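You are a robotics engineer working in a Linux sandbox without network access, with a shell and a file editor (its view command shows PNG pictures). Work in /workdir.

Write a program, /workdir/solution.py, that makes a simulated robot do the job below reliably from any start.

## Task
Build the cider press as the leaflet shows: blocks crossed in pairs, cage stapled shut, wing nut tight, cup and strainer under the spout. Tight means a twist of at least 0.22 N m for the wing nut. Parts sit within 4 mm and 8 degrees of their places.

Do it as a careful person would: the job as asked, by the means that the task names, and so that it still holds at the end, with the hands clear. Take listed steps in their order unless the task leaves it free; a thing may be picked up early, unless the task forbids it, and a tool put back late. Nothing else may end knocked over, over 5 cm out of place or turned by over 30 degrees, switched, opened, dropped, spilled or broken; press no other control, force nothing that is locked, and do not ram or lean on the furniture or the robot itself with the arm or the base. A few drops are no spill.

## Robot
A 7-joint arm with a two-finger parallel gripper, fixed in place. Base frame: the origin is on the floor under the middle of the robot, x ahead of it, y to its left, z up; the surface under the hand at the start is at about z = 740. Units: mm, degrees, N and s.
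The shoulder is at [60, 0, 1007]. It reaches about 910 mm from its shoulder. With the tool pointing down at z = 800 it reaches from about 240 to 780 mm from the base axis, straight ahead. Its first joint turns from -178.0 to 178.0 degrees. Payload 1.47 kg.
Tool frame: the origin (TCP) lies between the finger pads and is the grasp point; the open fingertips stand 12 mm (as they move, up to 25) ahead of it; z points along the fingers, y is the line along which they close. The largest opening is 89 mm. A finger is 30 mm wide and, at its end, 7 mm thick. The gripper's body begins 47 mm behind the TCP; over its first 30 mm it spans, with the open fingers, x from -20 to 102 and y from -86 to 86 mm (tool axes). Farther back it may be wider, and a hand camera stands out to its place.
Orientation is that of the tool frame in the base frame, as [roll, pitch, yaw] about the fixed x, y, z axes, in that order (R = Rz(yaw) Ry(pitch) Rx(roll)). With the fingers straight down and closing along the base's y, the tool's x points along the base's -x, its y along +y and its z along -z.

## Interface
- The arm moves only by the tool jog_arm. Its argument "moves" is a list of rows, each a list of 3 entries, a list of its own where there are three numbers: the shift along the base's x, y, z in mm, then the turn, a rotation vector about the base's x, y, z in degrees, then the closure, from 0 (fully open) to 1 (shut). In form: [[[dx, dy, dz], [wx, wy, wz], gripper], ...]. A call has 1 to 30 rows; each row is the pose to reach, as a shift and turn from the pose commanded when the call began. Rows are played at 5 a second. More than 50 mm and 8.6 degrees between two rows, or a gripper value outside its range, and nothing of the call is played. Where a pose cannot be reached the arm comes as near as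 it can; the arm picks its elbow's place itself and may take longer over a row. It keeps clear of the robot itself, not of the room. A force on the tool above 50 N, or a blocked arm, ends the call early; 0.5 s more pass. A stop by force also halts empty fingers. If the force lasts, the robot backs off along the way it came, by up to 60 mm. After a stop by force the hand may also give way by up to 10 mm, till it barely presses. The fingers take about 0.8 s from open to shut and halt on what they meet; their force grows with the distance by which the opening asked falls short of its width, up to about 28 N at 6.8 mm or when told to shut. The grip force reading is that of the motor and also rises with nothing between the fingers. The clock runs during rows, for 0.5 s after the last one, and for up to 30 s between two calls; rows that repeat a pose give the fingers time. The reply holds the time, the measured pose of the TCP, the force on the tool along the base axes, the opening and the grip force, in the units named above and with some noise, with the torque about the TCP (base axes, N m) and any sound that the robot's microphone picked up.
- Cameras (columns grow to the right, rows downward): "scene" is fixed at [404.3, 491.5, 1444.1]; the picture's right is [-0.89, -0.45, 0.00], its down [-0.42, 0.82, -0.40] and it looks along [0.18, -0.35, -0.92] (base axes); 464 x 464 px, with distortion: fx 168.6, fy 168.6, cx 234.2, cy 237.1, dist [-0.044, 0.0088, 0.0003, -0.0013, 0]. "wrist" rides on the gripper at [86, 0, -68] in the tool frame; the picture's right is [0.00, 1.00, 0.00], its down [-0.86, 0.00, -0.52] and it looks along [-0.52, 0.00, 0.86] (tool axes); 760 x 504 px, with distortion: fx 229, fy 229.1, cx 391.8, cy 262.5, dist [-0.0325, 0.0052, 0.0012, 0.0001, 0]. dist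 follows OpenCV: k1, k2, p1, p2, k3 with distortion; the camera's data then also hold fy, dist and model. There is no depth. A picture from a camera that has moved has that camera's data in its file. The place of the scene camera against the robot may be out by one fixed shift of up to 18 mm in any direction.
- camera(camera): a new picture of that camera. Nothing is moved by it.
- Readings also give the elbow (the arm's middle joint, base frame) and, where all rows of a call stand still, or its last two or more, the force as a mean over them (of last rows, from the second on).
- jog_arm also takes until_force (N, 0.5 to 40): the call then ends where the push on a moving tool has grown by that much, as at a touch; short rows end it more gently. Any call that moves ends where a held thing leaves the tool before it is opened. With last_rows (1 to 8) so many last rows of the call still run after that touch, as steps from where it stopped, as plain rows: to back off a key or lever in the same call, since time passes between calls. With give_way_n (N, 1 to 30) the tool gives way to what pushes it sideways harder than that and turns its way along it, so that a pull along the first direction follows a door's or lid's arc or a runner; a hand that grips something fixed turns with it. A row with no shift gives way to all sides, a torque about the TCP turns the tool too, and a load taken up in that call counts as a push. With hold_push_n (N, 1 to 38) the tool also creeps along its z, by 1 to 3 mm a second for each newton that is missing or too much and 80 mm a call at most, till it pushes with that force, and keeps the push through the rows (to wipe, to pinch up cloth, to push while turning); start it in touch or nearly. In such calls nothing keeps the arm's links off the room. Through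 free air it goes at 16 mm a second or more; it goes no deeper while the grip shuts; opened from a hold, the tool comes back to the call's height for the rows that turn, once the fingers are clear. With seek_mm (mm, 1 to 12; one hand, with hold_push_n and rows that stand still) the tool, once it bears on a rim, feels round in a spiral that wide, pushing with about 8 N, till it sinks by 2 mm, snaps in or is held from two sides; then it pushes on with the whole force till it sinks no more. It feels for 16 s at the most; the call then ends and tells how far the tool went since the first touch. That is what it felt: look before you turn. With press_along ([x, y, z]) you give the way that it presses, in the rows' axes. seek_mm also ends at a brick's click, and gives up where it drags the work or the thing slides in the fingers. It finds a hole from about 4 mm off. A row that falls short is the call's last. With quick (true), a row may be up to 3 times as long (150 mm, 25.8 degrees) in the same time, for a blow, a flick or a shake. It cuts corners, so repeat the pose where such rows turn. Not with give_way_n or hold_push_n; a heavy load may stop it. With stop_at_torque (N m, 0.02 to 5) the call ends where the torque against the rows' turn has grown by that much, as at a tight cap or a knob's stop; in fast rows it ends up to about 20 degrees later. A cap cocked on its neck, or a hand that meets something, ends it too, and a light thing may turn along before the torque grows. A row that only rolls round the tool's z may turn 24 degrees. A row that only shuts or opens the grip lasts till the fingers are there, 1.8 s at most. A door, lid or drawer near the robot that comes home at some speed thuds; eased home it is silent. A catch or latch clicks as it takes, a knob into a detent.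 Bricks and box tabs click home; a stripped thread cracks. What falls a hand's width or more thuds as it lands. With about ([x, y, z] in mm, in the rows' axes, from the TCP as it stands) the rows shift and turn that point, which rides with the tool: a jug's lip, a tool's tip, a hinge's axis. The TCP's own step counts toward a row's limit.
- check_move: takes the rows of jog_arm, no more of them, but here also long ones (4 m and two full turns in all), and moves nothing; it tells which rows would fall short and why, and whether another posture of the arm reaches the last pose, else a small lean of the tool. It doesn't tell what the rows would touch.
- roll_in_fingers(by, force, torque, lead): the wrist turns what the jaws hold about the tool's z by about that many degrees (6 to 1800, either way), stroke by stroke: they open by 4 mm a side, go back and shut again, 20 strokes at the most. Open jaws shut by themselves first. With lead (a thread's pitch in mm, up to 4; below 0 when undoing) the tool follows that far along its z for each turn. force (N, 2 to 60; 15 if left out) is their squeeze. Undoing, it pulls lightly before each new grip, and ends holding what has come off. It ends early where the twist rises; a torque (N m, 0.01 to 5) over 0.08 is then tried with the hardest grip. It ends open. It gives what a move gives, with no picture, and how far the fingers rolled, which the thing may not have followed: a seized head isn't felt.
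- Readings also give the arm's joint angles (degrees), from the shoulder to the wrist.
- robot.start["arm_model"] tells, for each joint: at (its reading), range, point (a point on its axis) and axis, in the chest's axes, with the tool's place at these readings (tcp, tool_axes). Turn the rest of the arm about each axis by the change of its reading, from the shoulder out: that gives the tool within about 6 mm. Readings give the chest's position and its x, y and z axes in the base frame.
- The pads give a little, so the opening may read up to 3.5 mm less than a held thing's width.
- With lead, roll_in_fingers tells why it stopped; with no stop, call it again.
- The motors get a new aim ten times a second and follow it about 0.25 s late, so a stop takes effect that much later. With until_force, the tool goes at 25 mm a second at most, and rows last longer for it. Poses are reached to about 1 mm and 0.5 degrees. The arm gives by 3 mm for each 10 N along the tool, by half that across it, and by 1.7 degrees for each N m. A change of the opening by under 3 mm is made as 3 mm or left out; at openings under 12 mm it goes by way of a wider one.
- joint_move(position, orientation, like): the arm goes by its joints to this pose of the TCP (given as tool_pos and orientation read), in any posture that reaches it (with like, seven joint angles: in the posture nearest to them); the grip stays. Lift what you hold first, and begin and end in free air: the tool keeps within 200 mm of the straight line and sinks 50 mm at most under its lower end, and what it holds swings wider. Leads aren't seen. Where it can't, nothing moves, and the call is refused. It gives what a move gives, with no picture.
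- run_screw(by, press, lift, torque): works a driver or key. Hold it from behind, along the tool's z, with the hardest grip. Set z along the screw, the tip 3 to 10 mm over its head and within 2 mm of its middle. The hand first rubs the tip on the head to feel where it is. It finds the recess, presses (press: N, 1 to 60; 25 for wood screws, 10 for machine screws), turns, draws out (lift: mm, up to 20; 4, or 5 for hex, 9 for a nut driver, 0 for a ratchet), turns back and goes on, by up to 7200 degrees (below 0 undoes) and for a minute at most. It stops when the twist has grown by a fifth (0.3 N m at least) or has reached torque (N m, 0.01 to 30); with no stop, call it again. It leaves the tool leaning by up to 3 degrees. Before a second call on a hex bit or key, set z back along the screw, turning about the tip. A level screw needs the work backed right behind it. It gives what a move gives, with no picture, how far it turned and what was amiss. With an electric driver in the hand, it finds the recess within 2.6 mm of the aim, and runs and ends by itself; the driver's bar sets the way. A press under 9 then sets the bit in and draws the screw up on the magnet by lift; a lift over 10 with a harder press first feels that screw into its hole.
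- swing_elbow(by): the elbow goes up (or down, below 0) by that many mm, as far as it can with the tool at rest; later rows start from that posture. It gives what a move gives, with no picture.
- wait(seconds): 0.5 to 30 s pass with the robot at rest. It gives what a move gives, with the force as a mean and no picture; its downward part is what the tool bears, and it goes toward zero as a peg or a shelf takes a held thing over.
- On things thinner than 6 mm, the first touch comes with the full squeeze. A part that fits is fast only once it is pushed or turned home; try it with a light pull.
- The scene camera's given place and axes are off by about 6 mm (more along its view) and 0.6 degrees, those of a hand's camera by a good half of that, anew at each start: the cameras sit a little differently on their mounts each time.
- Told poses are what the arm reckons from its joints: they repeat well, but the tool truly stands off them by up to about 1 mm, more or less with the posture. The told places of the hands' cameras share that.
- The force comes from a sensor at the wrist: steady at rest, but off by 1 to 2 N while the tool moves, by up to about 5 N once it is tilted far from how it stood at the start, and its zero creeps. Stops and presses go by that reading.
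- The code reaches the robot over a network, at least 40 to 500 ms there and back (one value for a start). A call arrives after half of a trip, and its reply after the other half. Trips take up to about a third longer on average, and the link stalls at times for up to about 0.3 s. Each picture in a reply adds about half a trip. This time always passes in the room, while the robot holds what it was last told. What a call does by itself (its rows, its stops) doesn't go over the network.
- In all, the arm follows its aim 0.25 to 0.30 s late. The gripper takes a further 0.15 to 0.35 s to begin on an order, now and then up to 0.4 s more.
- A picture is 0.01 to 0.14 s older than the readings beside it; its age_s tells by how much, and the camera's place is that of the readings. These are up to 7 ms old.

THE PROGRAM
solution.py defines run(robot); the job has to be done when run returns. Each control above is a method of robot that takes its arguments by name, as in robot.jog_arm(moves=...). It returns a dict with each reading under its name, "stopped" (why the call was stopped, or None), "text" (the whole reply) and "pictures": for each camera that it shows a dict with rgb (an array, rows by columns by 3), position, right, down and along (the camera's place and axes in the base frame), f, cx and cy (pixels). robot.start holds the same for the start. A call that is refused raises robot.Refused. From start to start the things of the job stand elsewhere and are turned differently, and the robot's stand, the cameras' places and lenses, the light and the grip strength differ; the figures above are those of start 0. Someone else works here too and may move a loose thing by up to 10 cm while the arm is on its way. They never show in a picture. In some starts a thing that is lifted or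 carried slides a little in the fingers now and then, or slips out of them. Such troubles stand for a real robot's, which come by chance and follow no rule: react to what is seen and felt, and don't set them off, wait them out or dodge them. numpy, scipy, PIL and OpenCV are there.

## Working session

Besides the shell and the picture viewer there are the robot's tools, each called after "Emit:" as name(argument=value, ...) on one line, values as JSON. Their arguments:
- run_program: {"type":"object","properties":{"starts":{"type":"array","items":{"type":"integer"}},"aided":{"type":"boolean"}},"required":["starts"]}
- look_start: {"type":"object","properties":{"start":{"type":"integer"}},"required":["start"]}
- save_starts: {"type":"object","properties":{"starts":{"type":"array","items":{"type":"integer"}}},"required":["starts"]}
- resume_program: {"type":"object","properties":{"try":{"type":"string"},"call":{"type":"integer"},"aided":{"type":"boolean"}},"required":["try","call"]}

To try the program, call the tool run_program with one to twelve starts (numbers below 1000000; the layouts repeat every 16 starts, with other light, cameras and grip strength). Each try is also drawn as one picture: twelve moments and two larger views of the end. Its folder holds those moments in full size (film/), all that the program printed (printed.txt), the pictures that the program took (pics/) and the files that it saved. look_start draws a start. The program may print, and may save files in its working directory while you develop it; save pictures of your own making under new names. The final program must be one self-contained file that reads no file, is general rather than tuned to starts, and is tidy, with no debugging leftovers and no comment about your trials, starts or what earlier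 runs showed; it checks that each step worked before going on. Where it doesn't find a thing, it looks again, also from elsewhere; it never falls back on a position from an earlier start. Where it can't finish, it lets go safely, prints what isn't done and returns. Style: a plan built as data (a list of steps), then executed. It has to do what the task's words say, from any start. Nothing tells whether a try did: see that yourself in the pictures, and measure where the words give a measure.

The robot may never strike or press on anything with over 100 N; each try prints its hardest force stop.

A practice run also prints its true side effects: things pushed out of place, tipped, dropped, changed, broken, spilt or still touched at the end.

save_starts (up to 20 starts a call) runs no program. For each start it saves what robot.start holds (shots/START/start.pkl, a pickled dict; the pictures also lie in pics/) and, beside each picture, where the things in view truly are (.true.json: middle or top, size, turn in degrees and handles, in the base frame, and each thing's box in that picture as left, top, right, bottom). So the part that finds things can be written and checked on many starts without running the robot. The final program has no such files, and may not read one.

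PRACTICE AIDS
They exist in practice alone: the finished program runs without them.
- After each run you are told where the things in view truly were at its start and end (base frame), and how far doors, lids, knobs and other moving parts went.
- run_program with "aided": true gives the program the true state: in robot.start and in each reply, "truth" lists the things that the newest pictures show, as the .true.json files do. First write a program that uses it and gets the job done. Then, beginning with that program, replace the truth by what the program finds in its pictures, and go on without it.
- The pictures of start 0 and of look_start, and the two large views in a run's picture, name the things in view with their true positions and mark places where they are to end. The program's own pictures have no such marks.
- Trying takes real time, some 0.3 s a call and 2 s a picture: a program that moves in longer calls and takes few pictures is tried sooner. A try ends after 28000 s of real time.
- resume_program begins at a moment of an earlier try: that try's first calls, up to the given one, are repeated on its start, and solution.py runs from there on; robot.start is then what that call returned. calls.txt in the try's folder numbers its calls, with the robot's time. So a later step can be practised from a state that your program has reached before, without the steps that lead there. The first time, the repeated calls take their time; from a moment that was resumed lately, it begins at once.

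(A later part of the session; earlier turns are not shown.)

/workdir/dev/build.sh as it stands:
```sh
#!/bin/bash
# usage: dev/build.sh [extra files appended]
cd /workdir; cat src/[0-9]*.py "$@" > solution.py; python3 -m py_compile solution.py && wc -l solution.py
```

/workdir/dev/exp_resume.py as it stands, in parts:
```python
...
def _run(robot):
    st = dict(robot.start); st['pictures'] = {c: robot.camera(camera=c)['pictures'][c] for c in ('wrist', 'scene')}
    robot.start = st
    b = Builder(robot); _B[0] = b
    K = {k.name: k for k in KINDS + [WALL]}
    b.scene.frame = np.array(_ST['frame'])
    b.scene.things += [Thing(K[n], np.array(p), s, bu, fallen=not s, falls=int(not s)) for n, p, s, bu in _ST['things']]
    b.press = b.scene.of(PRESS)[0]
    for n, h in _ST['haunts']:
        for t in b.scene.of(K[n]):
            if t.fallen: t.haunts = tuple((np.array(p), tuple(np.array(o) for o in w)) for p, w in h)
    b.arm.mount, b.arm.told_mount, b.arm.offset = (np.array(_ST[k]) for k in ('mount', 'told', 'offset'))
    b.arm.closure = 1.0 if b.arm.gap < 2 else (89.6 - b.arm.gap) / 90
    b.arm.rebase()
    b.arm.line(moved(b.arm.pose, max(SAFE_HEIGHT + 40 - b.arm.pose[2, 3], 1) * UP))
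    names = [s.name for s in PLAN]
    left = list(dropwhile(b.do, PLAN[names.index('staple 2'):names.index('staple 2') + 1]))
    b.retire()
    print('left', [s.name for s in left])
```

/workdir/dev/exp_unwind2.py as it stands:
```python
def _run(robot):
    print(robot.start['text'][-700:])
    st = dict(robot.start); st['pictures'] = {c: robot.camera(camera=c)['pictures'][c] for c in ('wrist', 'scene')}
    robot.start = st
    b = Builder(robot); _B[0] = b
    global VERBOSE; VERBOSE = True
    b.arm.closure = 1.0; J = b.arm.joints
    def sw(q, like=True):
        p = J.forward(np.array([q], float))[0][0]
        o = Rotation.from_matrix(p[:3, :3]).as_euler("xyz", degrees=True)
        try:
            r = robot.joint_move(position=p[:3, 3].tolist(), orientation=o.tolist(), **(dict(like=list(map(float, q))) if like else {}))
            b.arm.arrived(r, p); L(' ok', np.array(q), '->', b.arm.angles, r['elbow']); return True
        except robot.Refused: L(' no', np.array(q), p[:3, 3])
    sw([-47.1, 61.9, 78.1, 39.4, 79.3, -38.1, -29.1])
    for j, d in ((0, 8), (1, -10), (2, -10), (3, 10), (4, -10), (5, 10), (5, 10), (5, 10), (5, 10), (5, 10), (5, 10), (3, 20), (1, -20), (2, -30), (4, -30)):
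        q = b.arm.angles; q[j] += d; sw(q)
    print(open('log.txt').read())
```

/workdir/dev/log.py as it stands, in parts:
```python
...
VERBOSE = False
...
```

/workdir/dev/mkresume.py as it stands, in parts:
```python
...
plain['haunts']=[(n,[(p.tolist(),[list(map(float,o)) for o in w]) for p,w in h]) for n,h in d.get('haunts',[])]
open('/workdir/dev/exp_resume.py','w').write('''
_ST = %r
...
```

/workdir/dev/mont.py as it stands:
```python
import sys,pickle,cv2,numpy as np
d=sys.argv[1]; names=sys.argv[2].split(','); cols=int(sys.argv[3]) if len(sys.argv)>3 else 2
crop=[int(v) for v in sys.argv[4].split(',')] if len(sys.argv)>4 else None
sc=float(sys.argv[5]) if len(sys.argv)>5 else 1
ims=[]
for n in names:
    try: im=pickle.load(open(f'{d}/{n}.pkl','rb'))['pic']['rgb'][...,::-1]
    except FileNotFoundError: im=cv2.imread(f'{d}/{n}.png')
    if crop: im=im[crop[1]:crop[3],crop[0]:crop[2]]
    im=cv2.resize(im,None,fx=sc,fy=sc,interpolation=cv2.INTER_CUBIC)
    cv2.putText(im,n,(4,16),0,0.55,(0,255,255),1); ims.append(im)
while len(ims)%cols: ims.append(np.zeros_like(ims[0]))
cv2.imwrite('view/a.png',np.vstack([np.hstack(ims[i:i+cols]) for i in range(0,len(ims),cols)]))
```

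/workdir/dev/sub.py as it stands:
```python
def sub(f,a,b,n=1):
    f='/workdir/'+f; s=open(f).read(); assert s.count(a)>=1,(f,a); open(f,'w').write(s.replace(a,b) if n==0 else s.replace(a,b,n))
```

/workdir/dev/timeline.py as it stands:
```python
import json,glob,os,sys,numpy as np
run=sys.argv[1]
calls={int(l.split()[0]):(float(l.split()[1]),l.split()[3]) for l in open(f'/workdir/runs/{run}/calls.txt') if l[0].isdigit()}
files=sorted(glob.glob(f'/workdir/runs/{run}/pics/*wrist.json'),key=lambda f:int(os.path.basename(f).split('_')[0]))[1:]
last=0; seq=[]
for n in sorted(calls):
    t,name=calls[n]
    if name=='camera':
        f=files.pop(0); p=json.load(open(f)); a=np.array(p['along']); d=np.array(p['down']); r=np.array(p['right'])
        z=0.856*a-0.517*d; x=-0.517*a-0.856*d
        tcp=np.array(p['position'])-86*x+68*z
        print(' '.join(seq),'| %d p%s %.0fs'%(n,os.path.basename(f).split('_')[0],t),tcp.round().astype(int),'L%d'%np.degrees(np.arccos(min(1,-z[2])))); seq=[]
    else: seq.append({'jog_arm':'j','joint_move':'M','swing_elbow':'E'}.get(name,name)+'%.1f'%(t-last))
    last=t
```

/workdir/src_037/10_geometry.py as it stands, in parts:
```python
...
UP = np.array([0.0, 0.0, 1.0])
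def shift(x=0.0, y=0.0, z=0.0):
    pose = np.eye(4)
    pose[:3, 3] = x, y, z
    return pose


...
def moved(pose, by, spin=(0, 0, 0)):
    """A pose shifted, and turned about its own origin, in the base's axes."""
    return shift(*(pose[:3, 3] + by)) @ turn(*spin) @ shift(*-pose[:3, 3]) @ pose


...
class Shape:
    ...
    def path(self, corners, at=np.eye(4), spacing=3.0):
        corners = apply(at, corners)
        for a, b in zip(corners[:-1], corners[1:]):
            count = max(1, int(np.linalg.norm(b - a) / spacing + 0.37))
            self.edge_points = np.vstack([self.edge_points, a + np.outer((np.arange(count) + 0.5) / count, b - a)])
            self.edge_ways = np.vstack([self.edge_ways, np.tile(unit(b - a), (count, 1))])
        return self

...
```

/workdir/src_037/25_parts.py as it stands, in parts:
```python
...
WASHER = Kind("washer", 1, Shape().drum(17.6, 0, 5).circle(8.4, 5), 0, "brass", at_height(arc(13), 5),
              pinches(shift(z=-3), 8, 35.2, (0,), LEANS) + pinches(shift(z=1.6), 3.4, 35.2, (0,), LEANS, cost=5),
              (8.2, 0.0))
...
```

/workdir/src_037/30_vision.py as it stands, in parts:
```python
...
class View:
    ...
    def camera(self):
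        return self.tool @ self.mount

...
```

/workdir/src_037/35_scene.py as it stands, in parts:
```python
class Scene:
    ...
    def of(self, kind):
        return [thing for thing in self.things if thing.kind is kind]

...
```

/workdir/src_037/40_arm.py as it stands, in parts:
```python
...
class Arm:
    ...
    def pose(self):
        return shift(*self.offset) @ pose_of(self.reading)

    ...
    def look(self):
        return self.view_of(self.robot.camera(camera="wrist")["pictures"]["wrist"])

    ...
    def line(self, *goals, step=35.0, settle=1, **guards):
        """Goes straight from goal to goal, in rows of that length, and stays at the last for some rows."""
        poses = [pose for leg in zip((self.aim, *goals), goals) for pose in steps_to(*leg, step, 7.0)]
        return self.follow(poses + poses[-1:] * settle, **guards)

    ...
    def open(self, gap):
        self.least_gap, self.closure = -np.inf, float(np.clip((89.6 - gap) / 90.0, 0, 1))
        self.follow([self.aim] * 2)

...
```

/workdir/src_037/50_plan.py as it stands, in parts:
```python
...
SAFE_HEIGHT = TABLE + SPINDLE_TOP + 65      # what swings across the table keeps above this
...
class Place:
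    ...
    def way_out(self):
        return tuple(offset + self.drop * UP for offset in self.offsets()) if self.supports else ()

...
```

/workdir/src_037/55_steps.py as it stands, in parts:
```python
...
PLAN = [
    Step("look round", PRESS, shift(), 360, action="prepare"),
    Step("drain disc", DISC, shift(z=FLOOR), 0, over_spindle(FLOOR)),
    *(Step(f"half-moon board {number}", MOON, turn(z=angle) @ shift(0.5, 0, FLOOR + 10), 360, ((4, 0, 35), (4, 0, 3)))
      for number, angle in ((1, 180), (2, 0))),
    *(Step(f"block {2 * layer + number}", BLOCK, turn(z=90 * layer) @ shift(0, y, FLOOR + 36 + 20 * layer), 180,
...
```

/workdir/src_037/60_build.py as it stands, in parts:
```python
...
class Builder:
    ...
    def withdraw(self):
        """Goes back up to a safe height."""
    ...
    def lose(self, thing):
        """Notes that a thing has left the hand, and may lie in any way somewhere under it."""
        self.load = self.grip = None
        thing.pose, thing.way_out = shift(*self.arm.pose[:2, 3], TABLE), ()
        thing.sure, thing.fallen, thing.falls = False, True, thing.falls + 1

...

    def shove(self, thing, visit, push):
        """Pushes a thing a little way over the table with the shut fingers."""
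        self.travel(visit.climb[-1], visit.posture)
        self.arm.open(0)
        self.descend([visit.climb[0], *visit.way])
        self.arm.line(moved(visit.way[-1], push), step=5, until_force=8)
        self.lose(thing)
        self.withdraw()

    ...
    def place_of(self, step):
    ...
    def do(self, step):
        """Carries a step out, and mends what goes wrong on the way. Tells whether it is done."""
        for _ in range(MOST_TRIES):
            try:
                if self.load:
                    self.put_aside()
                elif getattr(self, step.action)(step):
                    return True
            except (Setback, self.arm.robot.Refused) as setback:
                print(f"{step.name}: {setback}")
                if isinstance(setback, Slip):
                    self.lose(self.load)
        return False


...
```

```bash
cd /workdir; cp solution_037.bak solution.py; python3 dev/timeline.py 038_start111 > /tmp/b.txt; python3 dev/timeline.py 037_start111 > /tmp/a.txt; sed -n '15,19p' /tmp/b.txt; echo ...; grep -n "" /tmp/b.txt | sed -n '68,135p' | cut -d: -f2-; tail -12 /tmp/b.txt
```

```text
M33.2 | 30 p036 68s [ 400  159 1089] L12
M3.3 j2.4 j1.8 j3.6 | 35 p043 79s [466 197 826] L41
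j3.0 j1.8 j1.3 j5.7 j3.0 E0.8 | 42 p052 95s [ 514  -18 1049] L41
j1.3 | 44 p055 96s [ 515  -19 1042] L41
j1.3 j6.5 j1.2 j1.4 j3.2 | 50 p063 110s [ 514  -19 1043] L41
...
j1.2 j5.8 j1.6 j2.2 | 281 p321 506s [511  64 975] L0
j2.1 M1.5 | 284 p324 509s [ 599   31 1089] L19
M3.2 j1.4 j2.8 j3.6 | 289 p329 520s [693  38 885] L12
j3.0 j2.6 j1.4 j3.8 j1.5 | 295 p336 533s [ 514 -162 1029] L11
j3.2 | 297 p338 536s [ 513 -160  976] L12
j1.2 j5.7 j1.3 j2.2 | 302 p343 546s [515 -85 976] L11
j2.4 M2.0 | 305 p346 551s [ 494 -321 1089] L21
M1.4 | 307 p348 552s [ 581 -143 1089] L18
M8.1 j1.6 j2.0 j3.6 | 312 p354 568s [ 665 -160  813] L0
j3.2 j1.8 j1.3 j3.4 j2.4 j2.0 M1.3 | 320 p362 583s [ 598   51 1089] L18
M1.4 | 322 p364 585s [ 556  216 1089] L18
M2.4 | 324 p366 587s [ 547 -106 1089] L18
M14.0 | 326 p369 601s [ 495 -320 1089] L20
M2.5 | 328 p371 604s [ 600    4 1089] L18
M10.3 j1.6 j2.8 j3.6 | 333 p376 622s [690   9 816] L9
j3.2 j2.6 j1.4 j3.7 E0.9 j0.8 E0.8 | 341 p385 635s [502 254 813] L9
j1.1 | 343 p387 636s [501 256 813] L10
j1.1 j2.6 j1.4 j1.6 | 348 p392 643s [501 255 815] L10
j3.1 M2.6 | 351 p395 649s [ 496 -321 1088] L21
M2.2 | 353 p397 651s [ 450  227 1089] L14
M4.1 j1.4 j1.8 j3.6 | 358 p402 662s [491 250 814] L54
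j2.9 j1.6 j1.4 j4.0 E0.9 j3.6 j3.0 E1.1 | 367 p412 681s [ 629 -422  837] L34
j1.2 | 369 p414 682s [ 630 -422  829] L34
j1.1 j1.8 j1.3 j1.4 | 374 p419 688s [ 630 -421  829] L34
j2.5 M1.6 j1.3 j2.8 j4.4 | 380 p425 700s [ 643 -420  841] L11
j2.7 j1.8 j1.4 j3.8 E0.9 j3.6 E1.1 j1.4 E0.8 | 390 p436 718s [ 611  -12 1015] L12
j1.7 | 392 p438 720s [612 -12 998] L12
j1.3 j2.4 j1.6 j1.5 | 397 p443 727s [612 -12 998] L12
j2.0 M2.6 | 400 p446 731s [ 495 -321 1090] L21
M1.5 | 402 p448 733s [ 374 -439 1089] L20
M4.4 j2.1 j3.0 j4.4 | 407 p454 747s [ 470 -564  813] L0
j2.9 j1.8 j1.4 j3.8 j3.6 E1.2 j3.6 E0.9 j1.8 E0.9 | 418 p465 768s [505 391 812] L0
j1.1 | 420 p467 770s [506 391 812] L1
j1.1 j2.6 j1.4 j1.6 | 425 p472 776s [506 391 813] L1
j2.3 M3.1 | 428 p476 782s [ 494 -320 1089] L21
M3.1 | 430 p478 785s [ 459  333 1089] L17
M5.0 j2.3 j2.0 j3.6 | 435 p483 798s [501 398 814] L54
j3.0 j1.8 j1.4 j4.0 j3.5 j3.0 | 442 p490 815s [ 630 -421  837] L34
j1.3 | 444 p492 816s [ 631 -422  830] L35
j1.1 j1.8 j1.4 j1.3 | 449 p497 822s [ 630 -420  829] L35
j2.5 M4.2 j1.6 j2.5 j3.6 | 455 p504 836s [ 645 -421  840] L11
j2.9 j1.8 j1.4 j4.0 j2.2 E0.9 | 462 p511 850s [ 411  -12 1015] L11
j1.6 | 464 p513 851s [411 -12 999] L11
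j1.2 j2.4 j1.4 j1.6 | 469 p518 858s [410 -12 999] L12
j1.8 M2.1 | 472 p521 862s [ 456 -342 1090] L17
M3.1 j1.4 j1.9 j3.6 | 477 p527 872s [ 507 -390  819] L0
j2.9 j1.7 j1.4 j3.8 j1.4 E0.9 | 484 p534 884s [ 509  -12 1042] L0
j1.1 | 486 p536 885s [ 509  -13 1037] L0
j1.2 j3.4 j1.4 j1.9 | 491 p541 893s [ 508  -13 1038] L0
j1.2 M2.6 | 494 p544 897s [ 401 -419 1089] L18
M1.7 j1.6 j2.1 j3.6 | 499 p549 906s [ 461 -490  817] L0
j2.8 j1.8 j1.4 j4.1 j2.2 E0.9 | 506 p557 919s [ 509  -13 1034] L0
j1.3 | 508 p559 921s [ 510  -13 1024] L0
j1.2 j2.5 j1.4 j1.6 | 513 p564 928s [ 510  -13 1024] L0
j1.1 M2.5 | 516 p567 931s [ 420 -403 1089] L22
M2.8 j1.4 j2.3 j3.6 | 521 p572 942s [ 547 -549  817] L12
j3.0 j1.8 j1.4 j4.1 j3.0 | 527 p578 955s [ 510  -10 1041] L11
j1.3 | 529 p580 956s [ 510  -10 1034] L11
j1.2 j2.0 j1.8 j1.4 | 534 p585 962s [ 510  -11 1033] L12
j1.3 M4.4 j1.6 j2.8 | 539 p591 973s [ 510  -11 1032] L0
j0.9 j2.0 j1.7 j2.4 j1.8 | 545 p597 982s [ 510  -12 1003] L0
j2.6 j1.0 j2.4 j2.4 j1.5 | 551 p603 992s [ 510  -12 1001] L0
j2.7 j1.0 j2.2 j2.4 j1.6 | 557 p609 1002s [ 510  -12 1000] L0
j2.8 j1.0 j2.0 j2.4 j1.8 | 563 p615 1012s [510 -12 999] L0
j2.7 j1.0 j1.9 j2.4 j1.8 | 569 p622 1021s [511 -12 998] L0
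j2.6 j1.0 j1.8 j2.5 j1.6 | 575 p628 1031s [510 -13 997] L0
j2.7 j0.9 j2.0 j2.4 j2.0 | 581 p634 1041s [511 -12 996] L0
j2.8 j1.0 j1.7 j2.4 j1.6 | 587 p640 1051s [510 -13 996] L0
j2.6 j1.0 j2.0 j2.4 j1.8 | 599 p652 1071s [510 -13 994] L0
j2.7 j1.0 j1.9 j4.2 j1.8 | 605 p659 1083s [510 -13 992] L0
j2.6 j1.0 j1.7 j4.4 j1.0 j1.0 j1.0 j1.0 j1.0 j0.9 j1.0 j1.0 j1.0 j1.0 j1.0 j1.0 j1.5 j4.1 j1.3 M4.2 | 626 p680 1115s [ 351 -177 1089] L9
M4.8 j1.0 j1.8 j3.6 | 631 p685 1127s [ 375 -197  843] L11
j3.3 j1.8 j1.4 j5.2 j3.6 E0.9 j2.6 E0.9 | 640 p695 1146s [ 510 -178  930] L12
j0.9 j3.6 | 643 p698 1151s [ 510 -179  853] L12
j1.2 j4.0 j1.4 j2.2 | 648 p703 1160s [ 510 -179  854] L12
j2.7 M2.2 | 651 p706 1165s [ 340 -346 1089] L14
M2.3 j1.6 j1.8 j3.6 | 656 p711 1174s [ 384 -403  814] L12
j2.8 j2.2 j1.3 j3.5 | 661 p716 1184s [ 510 -178  902] L12
j2.5 | 663 p718 1186s [ 510 -178  863] L12
j1.1 j3.6 j1.4 j2.2 | 668 p724 1195s [ 511 -178  863] L12
```

```bash
cd /workdir; cat > solution.py <<'EOF'
def run(robot):
    print({k: v for k, v in robot.start.items() if k not in ("pictures", "arm_model")})
    robot.camera(camera="wrist")
EOF
python3 dev/mont.py runs/037_start111/pics 564_wrist,566_wrist,582_wrist,587_wrist 2 200,100,600,400 1.6
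```

```text
(no output)
```

Emit:
resume_program(try="037_start111", call=519)

```text
start 111: the program ran to its end; ended at 968 s after 1 calls; force stops 1, the hardest at 181 N; side effects: none; picture: runs/039_start111/film.png
truly, at the start (base frame, mm): drain disc middle [463.0, 191.0, 752.0], turned 109.0 degrees; half-moon board middle [469.0, 365.0, 753.0], turned 116.0 degrees; half-moon board middle [611.0, 278.0, 753.0], turned 168.0 degrees; press block middle [363.0, 405.0, 750.0], turned -92.0 degrees; press block middle [410.0, 514.0, 750.0], turned -144.0 degrees; press block middle [298.0, 527.0, 750.0], turned 96.0 degrees; press block middle [524.0, 518.0, 750.0], turned -120.0 degrees; press block middle [639.0, 422.0, 750.0], turned -96.0 degrees; press block middle [726.0, 457.0, 750.0], turned -21.0 degrees; cage half middle [726.0, 39.0, 787.0], turned 173.0 degrees; cage half middle [600.0, -272.0, 787.0], turned -90.0 degrees; cage staple middle [459.0, -556.0, 746.0], turned 62.0 degrees; cage staple middle [673.0, -168.0, 746.0], turned -134.0 degrees; red pressure plate middle [508.0, -388.0, 749.0], turned -65.0 degrees; thrust washer middle [461.0, -489.0, 750.0], turned -106.0 degrees; juice cup middle [371.0, -188.0, 767.0], turned 123.0 degrees
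truly, at the end (base frame, mm): drain disc middle [510.0, -11.0, 856.0], turned -11.0 degrees; half-moon board middle [511.0, 24.0, 867.0], turned 91.0 degrees; half-moon board middle [511.0, -45.0, 867.0], turned -90.0 degrees; press block middle [538.0, -9.0, 890.0], turned -90.0 degrees; press block middle [510.0, 18.0, 910.0], turned 180.0 degrees; press block middle [482.0, -11.0, 890.0], turned -90.0 degrees; press block middle [510.0, -38.0, 910.0], turned -180.0 degrees; press block middle [482.0, -11.0, 930.0], turned -90.0 degrees; press block middle [538.0, -11.0, 930.0], turned 90.0 degrees; cage half middle [509.0, -52.0, 891.0], turned -90.0 degrees; cage half middle [509.0, 31.0, 891.0], turned 90.0 degrees; cage staple middle [418.0, -11.0, 926.0], turned 90.0 degrees; cage staple middle [600.0, -10.0, 926.0], turned 90.0 degrees; red pressure plate middle [510.0, -10.0, 949.0], turned -67.0 degrees; thrust washer middle [510.0, -9.0, 960.0], turned 177.0 degrees; juice cup middle [371.0, -188.0, 767.0], turned 123.0 degrees
{'stopped': 'stopped in row 4: the force on the tool passed its limit at 181 N (the readings are from after the stop); the commanded pose is now the measured one', 'text': "t: 968.0\ntool_pos: [508.9, -10.6, 1011.0]\norientation: [178.8, 0.1, -90.0]\nwrist_force: [-6.5, -1.2, 11.8]\ntorque: [0.18, 0.15, 0.0]\nfinger_gap: 0.0\ngripper_force: 22.8\njoint angles: [-0.6, -4.4, -0.8, 114.4, 0.0, 71.3, 88.6]\nelbow: [89.8, -1.0, 1303.0]\njoints allow a turn about the tool's z of: [80.0, -260.0]\nchest position: [0.1, -0.1, 1006.8]\nchest axes: [[1.0, 0.0, -0.0002], [0.0, 1.0, 0.0], [0.0002, 0.0, 1.0]]\nstops so far: 1, the hardest at 181 N\nstopped in row 4: the force on the tool passed its limit at 181 N (the readings are from after the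 stop); the commanded pose is now the measured one", 't': 968.0, 'tool_pos': [508.9, -10.6, 1011.0], 'orientation': [178.8, 0.1, -90.0], 'wrist_force': [-6.5, -1.2, 11.8], 'torque': [0.18, 0.15, 0.0], 'finger_gap': 0.0, 'gripper_force': 22.8, 'joint angles': [-0.6, -4.4, -0.8, 114.4, 0.0, 71.3, 88.6], 'elbow': [89.8, -1.0, 1303.0], "joints allow a turn about the tool's z of": [80.0, -260.0], 'chest position': [0.1, -0.1, 1006.8], 'chest axes': [[1.0, 0.0, -0.0002], [0.0, 1.0, 0.0], [0.0002, 0.0, 1.0]], 'stops so far': '1, the hardest at 181 N', 'stopped in row 4': 'the force on the tool passed its limit at 181 N (the readings are from after the stop); the commanded pose is now the measured one'}
```

```bash
cd /workdir; cp solution_037.bak solution.py
```

```text
(no output)
```

View /workdir/view/a.png

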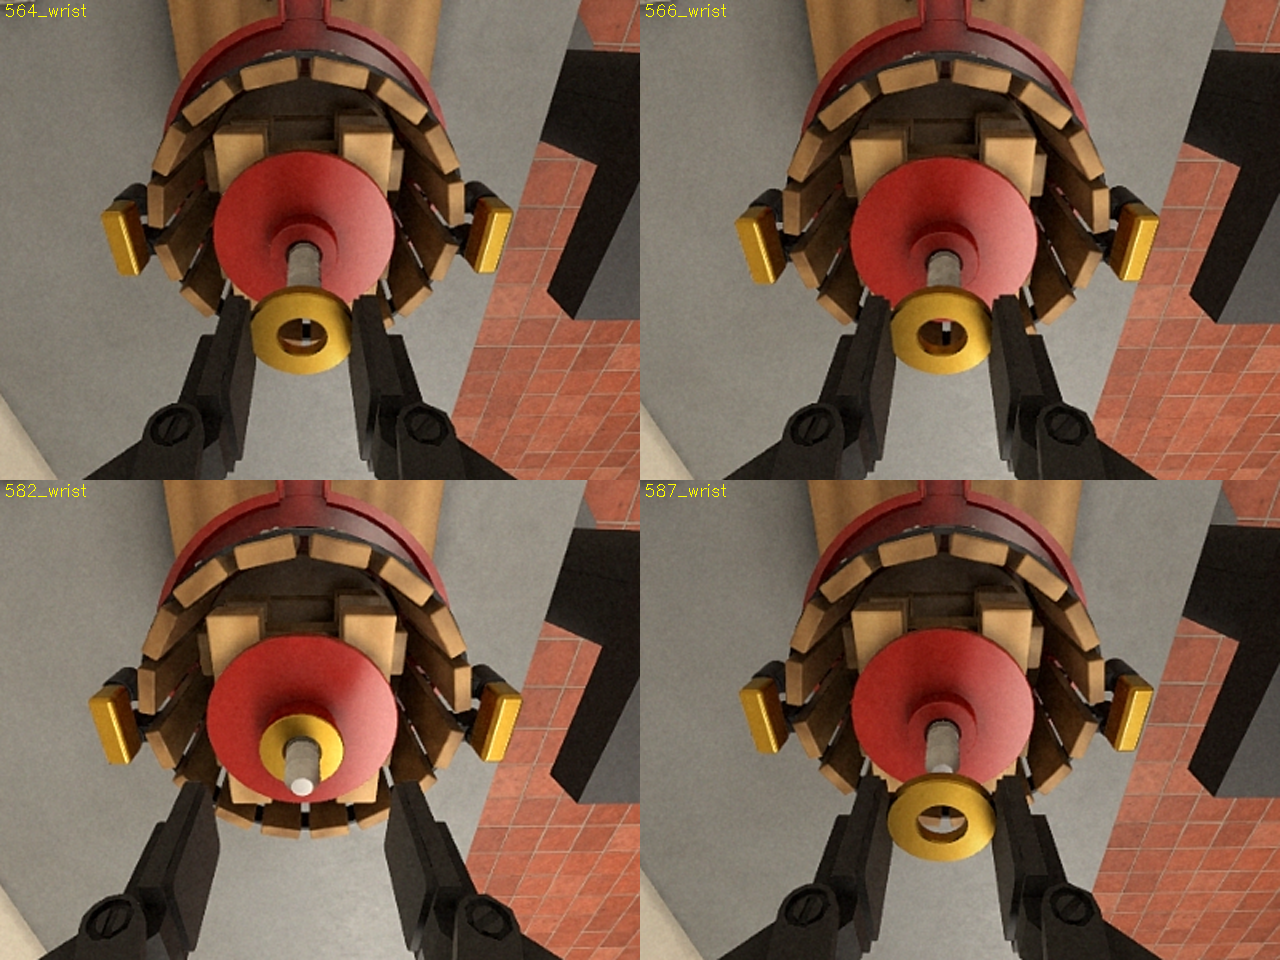

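```bash
cd /workdir; cat > solution.py <<'EOF'
def run(robot):
    print(robot.start["text"], robot.start["stopped"])
    robot.camera(camera="wrist")
    print(robot.wait(seconds=0.5)["text"])
    robot.camera(camera="wrist")
EOF
grep -h -A3 -B3 "left the\|leaves\|slipped" runs/038_start111/log.txt | grep -v REFUSED | cut -c1-260 | head -30; grep -n "SPINDLE_TOP\b" src/25_parts.py | head -3; sed -n 1,89p src/20_hand.py
```

```text
[179]    jog_arm {'until_force': 8} [507.3 489.7 770.1] F [0.4 0.2 0.5] gap 44.0 
[181]   gap 22.0 of 22
[181]   route 26 [75, 72, 72, 72, 72, 123, 208, 298, 298]
[182]    jog_arm  [495.9 324.2 812.4] F [ 0.4 -0.2  0.6] gap 0.0 stopped in row 9: the held thing left the tool; the commanded pose is now the measured one
[182] SETBACK in skim : it slipped out of the fingers
[182]  LOSE block [496.3 323.2 812.8] t=333
[190]   found block [523.9 397.4 750.1] stance 0 up [ 0.  0. 10.] 
[190]  take block [523.9 397.4 740.1] 52 lean -12 -> -12 skew 0 w 22 cost 1.3 
--
[313]    jog_arm {'until_force': 8} [ 663.5 -159.9  766.2] F [0.7 0.5 1.3] gap 56.8 
[315]   gap 36.1 of 35
[315]   route 25 [71, 123, 116, 68, 68, 68, 68, 68, 71]
[316]    jog_arm  [695.   49.2 807.8] F [ 0.4 -0.1  0.7] gap 25.3 stopped in row 11: the held thing left the tool; the commanded pose is now the measured one
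[316] SETBACK in skim : it slipped out of the fingers
[316]  LOSE staple [695.   48.4 808. ] t=578
[324]   found staple [699.9   6.3 746.1] stance 0 up [-0. -0. 10.] 
[328]   found staple [700.1   6.3 746.1] stance 0 up [-0. -0. 10.] 
8:BOARD, FLOOR, SPINDLE_TOP, CUP_X = 16.0, 103.3, 247.4, 131.8
33:    press.drum(6.7, FLOOR, SPINDLE_TOP - 5, rims=False).drum(4, SPINDLE_TOP - 5, SPINDLE_TOP, rims=False, sides=False)
34:    press.circle(4, SPINDLE_TOP).circle(27.1, BOARD, shift(CUP_X)).circle(23.8, BOARD, shift(CUP_X))


# ------------------------------------------------------------------ the hand

OPEN = 88.8
WRIST = 247.0       # how far the wrist lies behind the TCP


def tool_down(yaw, lean=0.0):
    """Fingers down with the camera toward yaw; a lean tips the hand's back toward the camera's side."""
    return turn(z=yaw) @ turn(y=lean) @ turn(x=180)


def tip_of(gap):
    """How far the fingertips stand ahead of the TCP at an opening."""
    return np.sqrt(55.0 ** 2 - (gap / 2 - 9.0) ** 2) - 29.9


def hand_shape(gap):
    """Fingers, linkage and body at an opening, in the tool's frame."""
    return _hand_shape(int(round(gap)))


@lru_cache(maxsize=None)
def _hand_shape(gap):
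    half, tip, hand = gap / 2, tip_of(gap), Shape()
    for at in (np.eye(4), turn(z=180)):
        hand.box(-15.5, 15.5, half, half + 7, tip - 39, tip, at, edges=False)
        hand.box(-13, 13, half + 4, half + 12, tip - 44, tip - 11, at, edges=False)
        knuckle = [(half + 33, tip - 58), (half + 33, tip - 68), (half + 5, tip - 50)]
        for rest in ([(half + 5, tip - 36), (half + 17, tip - 38)], [(48, -97), (14, -76)]):
            hand.solid([(x, y, z) for x in (-13, 13) for y, z in knuckle + rest], at)
        hand.solid([(x, y, z) for x in (-8, 8) for y, z in ((-7, -5), (9, -5), (25, 42), (23, 52), (6, 62), (-7, 55))],
                   at @ shift(0, 35, -91) @ turn(x=-np.degrees(np.arcsin((half - 9) / 55))))
    return hand.solid([(x * a, y * b, z) for a in (-1, 1) for b in (-1, 1) for x, y, z in (
        (20, 40, -47), (15, 50, -49), (26, 44, -56), (20, 54, -60), (30, 30, -77), (22, 54, -90),
        (34, 20, -110), (38, 12, -150), (20, 47, -145))])


@lru_cache(maxsize=None)
def _hand_skin(gap):
    rear = Shape().box(-58, -30, -16, 16, -123, -85, edges=False)
    rear.solid([(x, y, z) for y in (-22, 22) for x, z in ((104, -56), (120, -84), (112, -102), (84, -106), (66, -78))])
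    rear.solid([(x, y, z) for y in (-10, 10) for x, z in ((76, -86), (86, -100), (30, -132), (30, -112))])
    rear.drum(39, -190, -150).box(-11, 11, -56, -30, -184, -162, edges=False)
    hulls = _hand_shape(gap).hulls
    pads, links = hulls[0:10:5], hulls[1:5] + hulls[6:]
    return (np.vstack([skin(hull, 5.0) for hull in pads]),
            np.vstack([skin(hull, 9.0) for hull in links + rear.hulls]))


def hand_skin(gap):
    """Points on the two pads, and on all the rest of the hand with its camera and boxes."""
    return _hand_skin(int(round(gap)))


@dataclass(eq=False)
class Grip:
    """A way to hold a thing: the tool's pose in the thing's frame, and the point between the pads.

    With a skew the jaws come on turned by that much, and line the thing up as they shut.
    For an axial grip they have to come and go along the fingers.
    """
    pose: np.ndarray
    point: np.ndarray
    width: float
    cost: float
    skew: float = 0.0
    axial: bool = False

    @property
    def opening(self):
        return min(OPEN, self.width + 22 + 0.9 * abs(self.skew))

    @property
    def release(self):
        return self.width + 9


def pinches(floor, height, width, yaws, leans, offsets=(0,), skews=(0,), cost=0.0):
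    """Grips on a thing of some width that rises by a height from the floor down to which the pads may reach."""
    pad = np.array([(x, 0, tip_of(width) - z) for x in np.linspace(-15, 15, 31) for z in range(38)])
    grips = []
    for yaw, lean, offset, skew in product(yaws, leans, offsets, skews):
        across, _, up = apply(tool_down(0, lean), pad).T
        at = floor @ turn(z=yaw) @ shift(offset)
        pose = at @ shift(-across[up < up.min() + height].mean(), 0, -up.min()) @ tool_down(0, lean)
        grips.append(Grip(pose, at[:3, 3], width, cost + (lean / 30) ** 2 + (offset / 30) ** 2 + abs(skew) / 8, skew))
    return grips
```

Emit:
resume_program(try="037_start111", call=518)

```text
start 111: the program ran to its end; ended at 968 s after 3 calls; force stops 0; side effects: none; picture: runs/040_start111/film.png
truly, at the start (base frame, mm): drain disc middle [463.0, 191.0, 752.0], turned 109.0 degrees; half-moon board middle [469.0, 365.0, 753.0], turned 116.0 degrees; half-moon board middle [611.0, 278.0, 753.0], turned 168.0 degrees; press block middle [363.0, 405.0, 750.0], turned -92.0 degrees; press block middle [410.0, 514.0, 750.0], turned -144.0 degrees; press block middle [298.0, 527.0, 750.0], turned 96.0 degrees; press block middle [524.0, 518.0, 750.0], turned -120.0 degrees; press block middle [639.0, 422.0, 750.0], turned -96.0 degrees; press block middle [726.0, 457.0, 750.0], turned -21.0 degrees; cage half middle [726.0, 39.0, 787.0], turned 173.0 degrees; cage half middle [600.0, -272.0, 787.0], turned -90.0 degrees; cage staple middle [459.0, -556.0, 746.0], turned 62.0 degrees; cage staple middle [673.0, -168.0, 746.0], turned -134.0 degrees; red pressure plate middle [508.0, -388.0, 749.0], turned -65.0 degrees; thrust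 washer middle [461.0, -489.0, 750.0], turned -106.0 degrees; juice cup middle [371.0, -188.0, 767.0], turned 123.0 degrees
truly, at the end (base frame, mm): drain disc middle [510.0, -11.0, 856.0], turned -11.0 degrees; half-moon board middle [511.0, 24.0, 867.0], turned 91.0 degrees; half-moon board middle [511.0, -45.0, 867.0], turned -90.0 degrees; press block middle [538.0, -9.0, 890.0], turned -90.0 degrees; press block middle [510.0, 18.0, 910.0], turned 180.0 degrees; press block middle [482.0, -11.0, 890.0], turned -90.0 degrees; press block middle [510.0, -38.0, 910.0], turned -180.0 degrees; press block middle [482.0, -11.0, 930.0], turned -90.0 degrees; press block middle [538.0, -11.0, 930.0], turned 90.0 degrees; cage half middle [509.0, -52.0, 891.0], turned -90.0 degrees; cage half middle [509.0, 31.0, 891.0], turned 90.0 degrees; cage staple middle [418.0, -11.0, 926.0], turned 90.0 degrees; cage staple middle [600.0, -10.0, 926.0], turned 90.0 degrees; red pressure plate middle [510.0, -10.0, 949.0], turned -67.0 degrees; thrust washer middle [510.0, -11.0, 968.0], turned 161.0 degrees; juice cup middle [371.0, -188.0, 767.0], turned 123.0 degrees
t: 966.7
tool_pos: [513.2, -10.1, 1000.2]
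orientation: [-179.3, -0.3, -90.0]
wrist_force: [4.1, -1.0, 0.8]
torque: [0.08, -0.29, 0.03]
finger_gap: 20.9
gripper_force: 28.0
joint angles: [-0.4, -4.9, -0.8, 117.0, -0.3, 67.1, 88.9]
elbow: [87.8, -1.0, 1303.0]
joints allow a turn about the tool's z of: [80.0, -260.0]
chest position: [0.1, -0.1, 1006.8]
chest axes: [[1.0, 0.0, -0.0001], [0.0, 1.0, 0.0], [0.0001, 0.0, 1.0]]
stopped in row 8: the force on the tool changed by as much as was asked; the commanded pose now lies on the row's line, as far along as the tool got stopped in row 8: the force on the tool changed by as much as was asked; the commanded pose now lies on the row's line, as far along as the tool got
t: 967.9
tool_pos: [512.8, -10.2, 1000.3]
orientation: [-179.0, -0.2, -90.0]
wrist_force: [7.0, -0.4, 0.2]
mean force: [6.49, -0.57, 0.19]
torque: [0.11, -0.41, 0.0]
finger_gap: 20.0
gripper_force: 28.3
joint angles: [-0.4, -5.2, -0.8, 117.4, -0.3, 66.7, 88.9]
elbow: [85.8, -1.0, 1304.0]
chest position: [0.2, -0.1, 1006.8]
chest axes: [[1.0, 0.0, -0.0002], [0.0, 1.0, 0.0], [0.0002, 0.0, 1.0]]
```

```bash
cd /workdir; cp solution_037.bak solution.py
```

```text
(no output)
```

```bash
cd /workdir; cmp solution.py solution_037.bak && echo restored; ls runs/040_start111/pics; python3 dev/mont.py runs/040_start111/pics $(ls runs/040_start111/pics | grep wrist.png | tail -2 | sed 's/.png//' | paste -sd,) 2 200,100,600,400 1.6
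```

```text
restored
570_wrist.json
570_wrist.png
572_wrist.json
572_wrist.png
```

View /workdir/view/a.png

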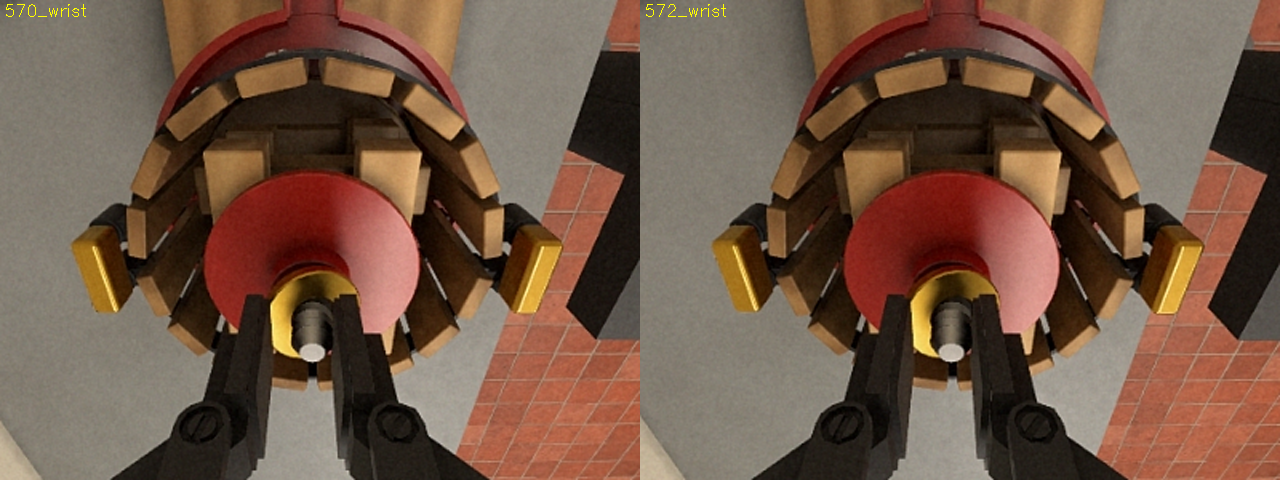

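```bash
cd /workdir; python3 - <<'EOF'
import glob,re
tot=und=0
for f in sorted(glob.glob('runs/0[23]*/log.txt')):
    L=[l for l in open(f) if 'REFUSED' not in l]
    for i,l in enumerate(L):
        if 'left the tool' in l:
            tot+=1
            if not any('slipped' in m for m in L[i+1:i+2]):
                und+=1; print(f,l.strip()[:150]); print('    ',*[m.strip()[:130]+' | ' for m in L[i+1:i+3]])
print(tot,und)
EOF
grep -n "WASHER = " -A6 src/25_parts.py; ls runs/038_start111/state*; grep STEP runs/038_start111/log.txt | tail -7
```

```text
runs/021_start47/log.txt [146]    jog_arm  [484.4 323.6 812.8] F [ 0.  -0.3  0.1] gap 0.0 stopped in row 1: the held thing left the tool; the commanded pose is now the measure
     [154]   found block [487.1 286.4 749.9] stance 0 up [-0. -0. 10.] |  [154]  take block [487.1 286.4 739.9] 93 lean 12 -> 12 skew 0 w 22 cost 1.6 | 
runs/029_start77/log.txt [156]    jog_arm  [538.5 346.6 814.7] F [ 0.  -0.1  0.4] gap 0.0 stopped in row 1: the held thing left the tool; the commanded pose is now the measure
     [164]   found block [563.7 369.2 750.3] stance 2 up [-0. 10.  0.] |  [164]  take block [557.4 377.  750.3] 39 lean -24 -> 66 skew 0 w 20 cost 4.0 RELAY | 
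66 2
198:WASHER = Kind("washer", 1, Shape().drum(17.6, 0, 5).circle(8.4, 5), 0, "brass", at_height(arc(13), 5),
199-              pinches(shift(z=-3), 8, 35.2, (0,), LEANS) + pinches(shift(z=1.6), 3.4, 35.2, (0,), LEANS, cost=5),
200-              (8.2, 0.0))
201-NUT = Kind("wing nut", 1, nut_shape(), 180, "dark",
202-           np.vstack([at_height(arc(11, count=9), 20), [(22, 0, 34), (-22, 0, 34)]]),
203-           pinches(shift(z=3), 17, 29.6, (0,), LEANS) + pinches(shift(z=18.5), 14, 59, (90,), LEANS, cost=2)
204-           + pinches(shift(z=3), 17, 29.6, (20, -20), FAR_LEANS, cost=3))
runs/038_start111/state000.pkl
runs/038_start111/state028.pkl
runs/038_start111/state051.pkl
runs/038_start111/state074.pkl
runs/038_start111/state096.pkl
runs/038_start111/state122.pkl
runs/038_start111/state148.pkl
runs/038_start111/state171.pkl
runs/038_start111/state211.pkl
runs/038_start111/state233.pkl
runs/038_start111/state258.pkl
runs/038_start111/state282.pkl
runs/038_start111/state303.pkl
runs/038_start111/state398.pkl
runs/038_start111/state470.pkl
runs/038_start111/state492.pkl
runs/038_start111/state514.pkl
runs/038_start111/state535.pkl
runs/038_start111/state624.pkl
runs/038_start111/state649.pkl
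runs/038_start111/state_end.pkl
[398] STEP staple 2 t=729 real=1389
[470] STEP pressure plate t=860 real=1642
[492] STEP washer t=894 real=1712
[514] STEP wing nut t=929 real=1781
[535] STEP wing nut tight t=964 real=1847
[624] STEP cup t=1111 real=2201
[649] STEP strainer t=1162 real=2308
```

```bash
cd /workdir; python3 - <<'EOF'
import sys; sys.path.insert(0,'dev')
from sub import sub
sub('src/60_build.py','''    def shove(self, thing, visit, push):
''','''    def recoil(self):
        """After a slip: opens the jaws, which may have shut on something fixed, and lifts them gently clear."""
        self.arm.open(self.grip.release)
        self.lose(self.load)
        self.arm.line(moved(self.arm.aim, 40 * UP), step=5, until_force=8)

    def shove(self, thing, visit, push):
''')
sub('src/60_build.py','''                if isinstance(setback, Slip):
                    self.lose(self.load)
''','''                if isinstance(setback, Slip):
                    self.recoil()
''')
EOF
python3 dev/mkresume.py 038_start111 state492.pkl 'washer' 'wing nut' && python3 - <<'EOF'
s=open('/workdir/dev/exp_resume.py').read()
a="    b.arm.line(moved(b.arm.pose, max(SAFE_HEIGHT + 40 - b.arm.pose[2, 3], 1) * UP))\n"
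b='''    global VERBOSE; VERBOSE = True
    w = b.scene.of(WASHER)[0]; b.arm.closure = 1.0
    place = b.place_of([s for s in PLAN if s.name == 'washer'][0])
    w.haunts = (shift(515, -311, 740), ()), (place.pose(0), place.way_out()); w.falls = 1
    b.load, b.grip = w, WASHER.grips[0]
    at = lambda z: moved(b.arm.pose, (z - b.arm.pose[2, 3]) * UP)
    b.trail = [at(1089), at(1043), at(1028)]
    b.recoil(); b.arm.look(); b.withdraw(); VERBOSE = False
'''
assert a in s
open('/workdir/dev/exp_resume.py','w').write(s.replace(a,b))
EOF
bash dev/build.sh dev/log.py dev/exp_resume.py
```

```text
2432 solution.py
```

Emit:
resume_program(try="037_start111", call=518)

```text
start 111: the program ran to its end; ended at 1469 s after 244 calls; force stops 0; side effects: none; picture: runs/041_start111/film.png
truly, at the start (base frame, mm): drain disc middle [463.0, 191.0, 752.0], turned 109.0 degrees; half-moon board middle [469.0, 365.0, 753.0], turned 116.0 degrees; half-moon board middle [611.0, 278.0, 753.0], turned 168.0 degrees; press block middle [363.0, 405.0, 750.0], turned -92.0 degrees; press block middle [410.0, 514.0, 750.0], turned -144.0 degrees; press block middle [298.0, 527.0, 750.0], turned 96.0 degrees; press block middle [524.0, 518.0, 750.0], turned -120.0 degrees; press block middle [639.0, 422.0, 750.0], turned -96.0 degrees; press block middle [726.0, 457.0, 750.0], turned -21.0 degrees; cage half middle [726.0, 39.0, 787.0], turned 173.0 degrees; cage half middle [600.0, -272.0, 787.0], turned -90.0 degrees; cage staple middle [459.0, -556.0, 746.0], turned 62.0 degrees; cage staple middle [673.0, -168.0, 746.0], turned -134.0 degrees; red pressure plate middle [508.0, -388.0, 749.0], turned -65.0 degrees; thrust washer middle [461.0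, -489.0, 750.0], turned -106.0 degrees; juice cup middle [371.0, -188.0, 767.0], turned 123.0 degrees
truly, at the end (base frame, mm): drain disc middle [510.0, -11.0, 856.0], turned -11.0 degrees; half-moon board middle [511.0, 24.0, 867.0], turned 91.0 degrees; half-moon board middle [511.0, -45.0, 867.0], turned -90.0 degrees; press block middle [538.0, -9.0, 890.0], turned -90.0 degrees; press block middle [510.0, 18.0, 910.0], turned 180.0 degrees; press block middle [482.0, -11.0, 890.0], turned -90.0 degrees; press block middle [510.0, -38.0, 910.0], turned -180.0 degrees; press block middle [482.0, -11.0, 930.0], turned -90.0 degrees; press block middle [538.0, -11.0, 930.0], turned 90.0 degrees; cage half middle [509.0, -52.0, 891.0], turned -90.0 degrees; cage half middle [509.0, 31.0, 891.0], turned 90.0 degrees; cage staple middle [418.0, -11.0, 926.0], turned 90.0 degrees; cage staple middle [600.0, -10.0, 926.0], turned 90.0 degrees; red pressure plate middle [510.0, -10.0, 949.0], turned -67.0 degrees; thrust washer middle [509.0, -10.0, 960.0], turned 157.0 degrees; juice cup middle [371.0, -188.0, 767.0], turned 123.0 degrees
wing nut: it slipped out of the fingers
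wing nut: it slipped out of the fingers
wing nut: it slipped out of the fingers
wing nut: it slipped out of the fingers
wing nut: it slipped out of the fingers
wing nut: it slipped out of the fingers
left []
```

```bash
cd /workdir; bash dev/build.sh; grep -v REFUSED runs/041_start111/log.txt | cut -c1-200 | head -50
```

```text
2300 solution.py
[3]    jog_arm  [510.4 -10.2 982.5] F [ 0.4 -0.5  0.6] gap 44.4 
[3]  LOSE washer [510.7 -11.5 982.8] t=969
[4]    jog_arm {'until_force': 8} [ 509.9  -10.4 1023.1] F [ 0.  -0.5  0.4] gap 44.4 
[6]    jog_arm  [ 509.7  -10.6 1088.8] F [ 0.1 -0.4  0.4] gap 44.4 
[6] STEP washer t=973 real=21
[13]   found washer [510.6 -11.8 959.8] stance 0 up [-0.  0. 10.] way_out
[13]  take washer [510.6 -11.8 957.3] -90 lean 0 -> 0 skew 0 w 35.2 cost 0.1 
[16]    jog_arm {'until_force': 10} [ 510.   -10.9 1022.6] F [ 0.5 -0.6  0.6] gap 56.8 
[17]    locate washer [ 0.1 -0.4  0.9] [0. 0. 0.] sup 0.77
[18]    jog_arm {'until_force': 8} [510.7 -11.4 979.6] F [ 0.5 -0.6  1. ] gap 56.8 
[20]   gap 33.2 of 35.2
[20]   route 2 [291]
[21]   skim True q [ -4.7  -5.7   3.  112.5   0.5  73.   88.3]
[22]    held washer [-0.1  0.1  0.1] [-0.1  1.1  0. ] 
[23]    jog_arm {'until_force': 10} [ 510.2  -11.  1022.9] F [ 0.  -0.4  0.1] gap 33.2 
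[24]    held washer [-0.1  0.2  0.1] [-0.1  1.   0. ] 
[26]    jog_arm {'until_force': 8} [509.9 -10.6 979.8] F [-0.3 -0.7  3.5] gap 33.2 
[26]   lowered, short by [-0.1 -0.4 -1.3] [ 0.1 -0.1  0. ] offset [ 0.  -1.4  0.3]
[29]    locate washer [0.  0.2 0.1] [0. 0. 0.] sup 0.79
[30]   placed off [-0.2  0.5 -0.1] [ 0. -0. -0.]
[30] STEP wing nut t=1012 real=120
[32]  take wing nut [ 550.3 -548.9  740.5] 20 lean -12 -> -12 skew 0 w 29.6 cost 1.6 
[36]    jog_arm {'until_force': 10} [ 547.3 -548.6  816.6] F [ 0.1 -0.3  0.6] gap 51.7 
[37]    locate wing nut [ 0.2 -0.2 -0.1] [ 0. -0.  0.] sup 0.73
[38]    jog_arm {'until_force': 8} [ 547.9 -548.9  769.4] F [ 0.1 -0.3  0.4] gap 51.7 
[40]    jog_arm  [ 547.8 -548.8  814.8] F [-0.2 -1.   0.3] gap 0.0 stopped in row 4: the held thing left the tool; the commanded pose is now the measured one
[40] SETBACK in grasp : it slipped out of the fingers
[41]  LOSE wing nut [ 547.8 -549.8  815. ] t=1034
[42]    jog_arm {'until_force': 8} [ 548.2 -549.   855.2] F [ 0.1 -0.4  0.6] gap 38.7 
[50]   found wing nut [ 524.8 -508.9  753.1] stance 4 up [ 0.   8.2 -5.7] 
[50]  take wing nut [ 534.4 -519.6  763.2] -138 lean 0 -> 35 skew 0 w 58 cost 0.0 RELAY
[54]    jog_arm {'until_force': 10} [ 520.2 -502.7  831.2] F [ 0.1 -0.5  0.9] gap 79.2 
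[55]    locate wing nut [0.4 0.7 0.3] [-0.2 -0.1  0.3] sup 0.72
[56]    jog_arm {'until_force': 8} [ 520.5 -502.6  763. ] F [ 0.  -0.6  1.1] gap 79.2 
[58]   gap 59.6 of 58
[58]   route 41 [91, 76, 76, 76, 90, 127, 157, 247, 247, 215, 125, 70, 69, 84]
[61]    swing_elbow {'by': 60} [632.   95.2 895. ] F [-0.1 -0.4 -0.4] gap 59.6 
[63]    swing_elbow {'by': 60} [509.9 300.2 823.2] F [ 0.  -0.2 -0.8] gap 59.6 
[63]   skim True q [ 33.8  43.4  14.6  81.  -33.1  86.  -31.7]
[64]    held wing nut [ 0.2  0.1 -0.2] [ 0.  -2.2 -0.3] 
[65]    jog_arm {'until_force': 10} [509.7 297.2 825.1] F [ 0.  -0.4 -0.8] gap 59.6 
[66]    held wing nut [ 0.6  0.1 -4.7] [  0.4 -10.8  -0.4] SLID
[67]    jog_arm {'until_force': 8} [509.9 297.5 837.7] F [-0.3 -0.5 -0.9] gap 59.6 
[68]    held wing nut [ 0.5 -0.   0.4] [ 0.2 -3.  -0.4] 
[70]    jog_arm {'until_force': 8} [510.  260.8 769.4] F [-0.2 -0.6 -0.7] gap 59.6 
[70]   lowered, short by [0.3 0.6 0.5] [0.1 0.2 0. ] offset [-0.1 -1.6  0.1]
[72]  LOSE wing nut [509.2 295.2 827.1] t=1102
[73]   placed off [ -1.1  17.6 -14.8] [-90.  -0.  -0.]
[80]   found wing nut [505.4 260.4 754.6] stance 1 up [3.7 9.3 0. ] 
[80]  take wing nut [505.5 278.1 754.6] 0 lean 0 -> 0 skew 0 w 58 cost 0.0 RELAY
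```

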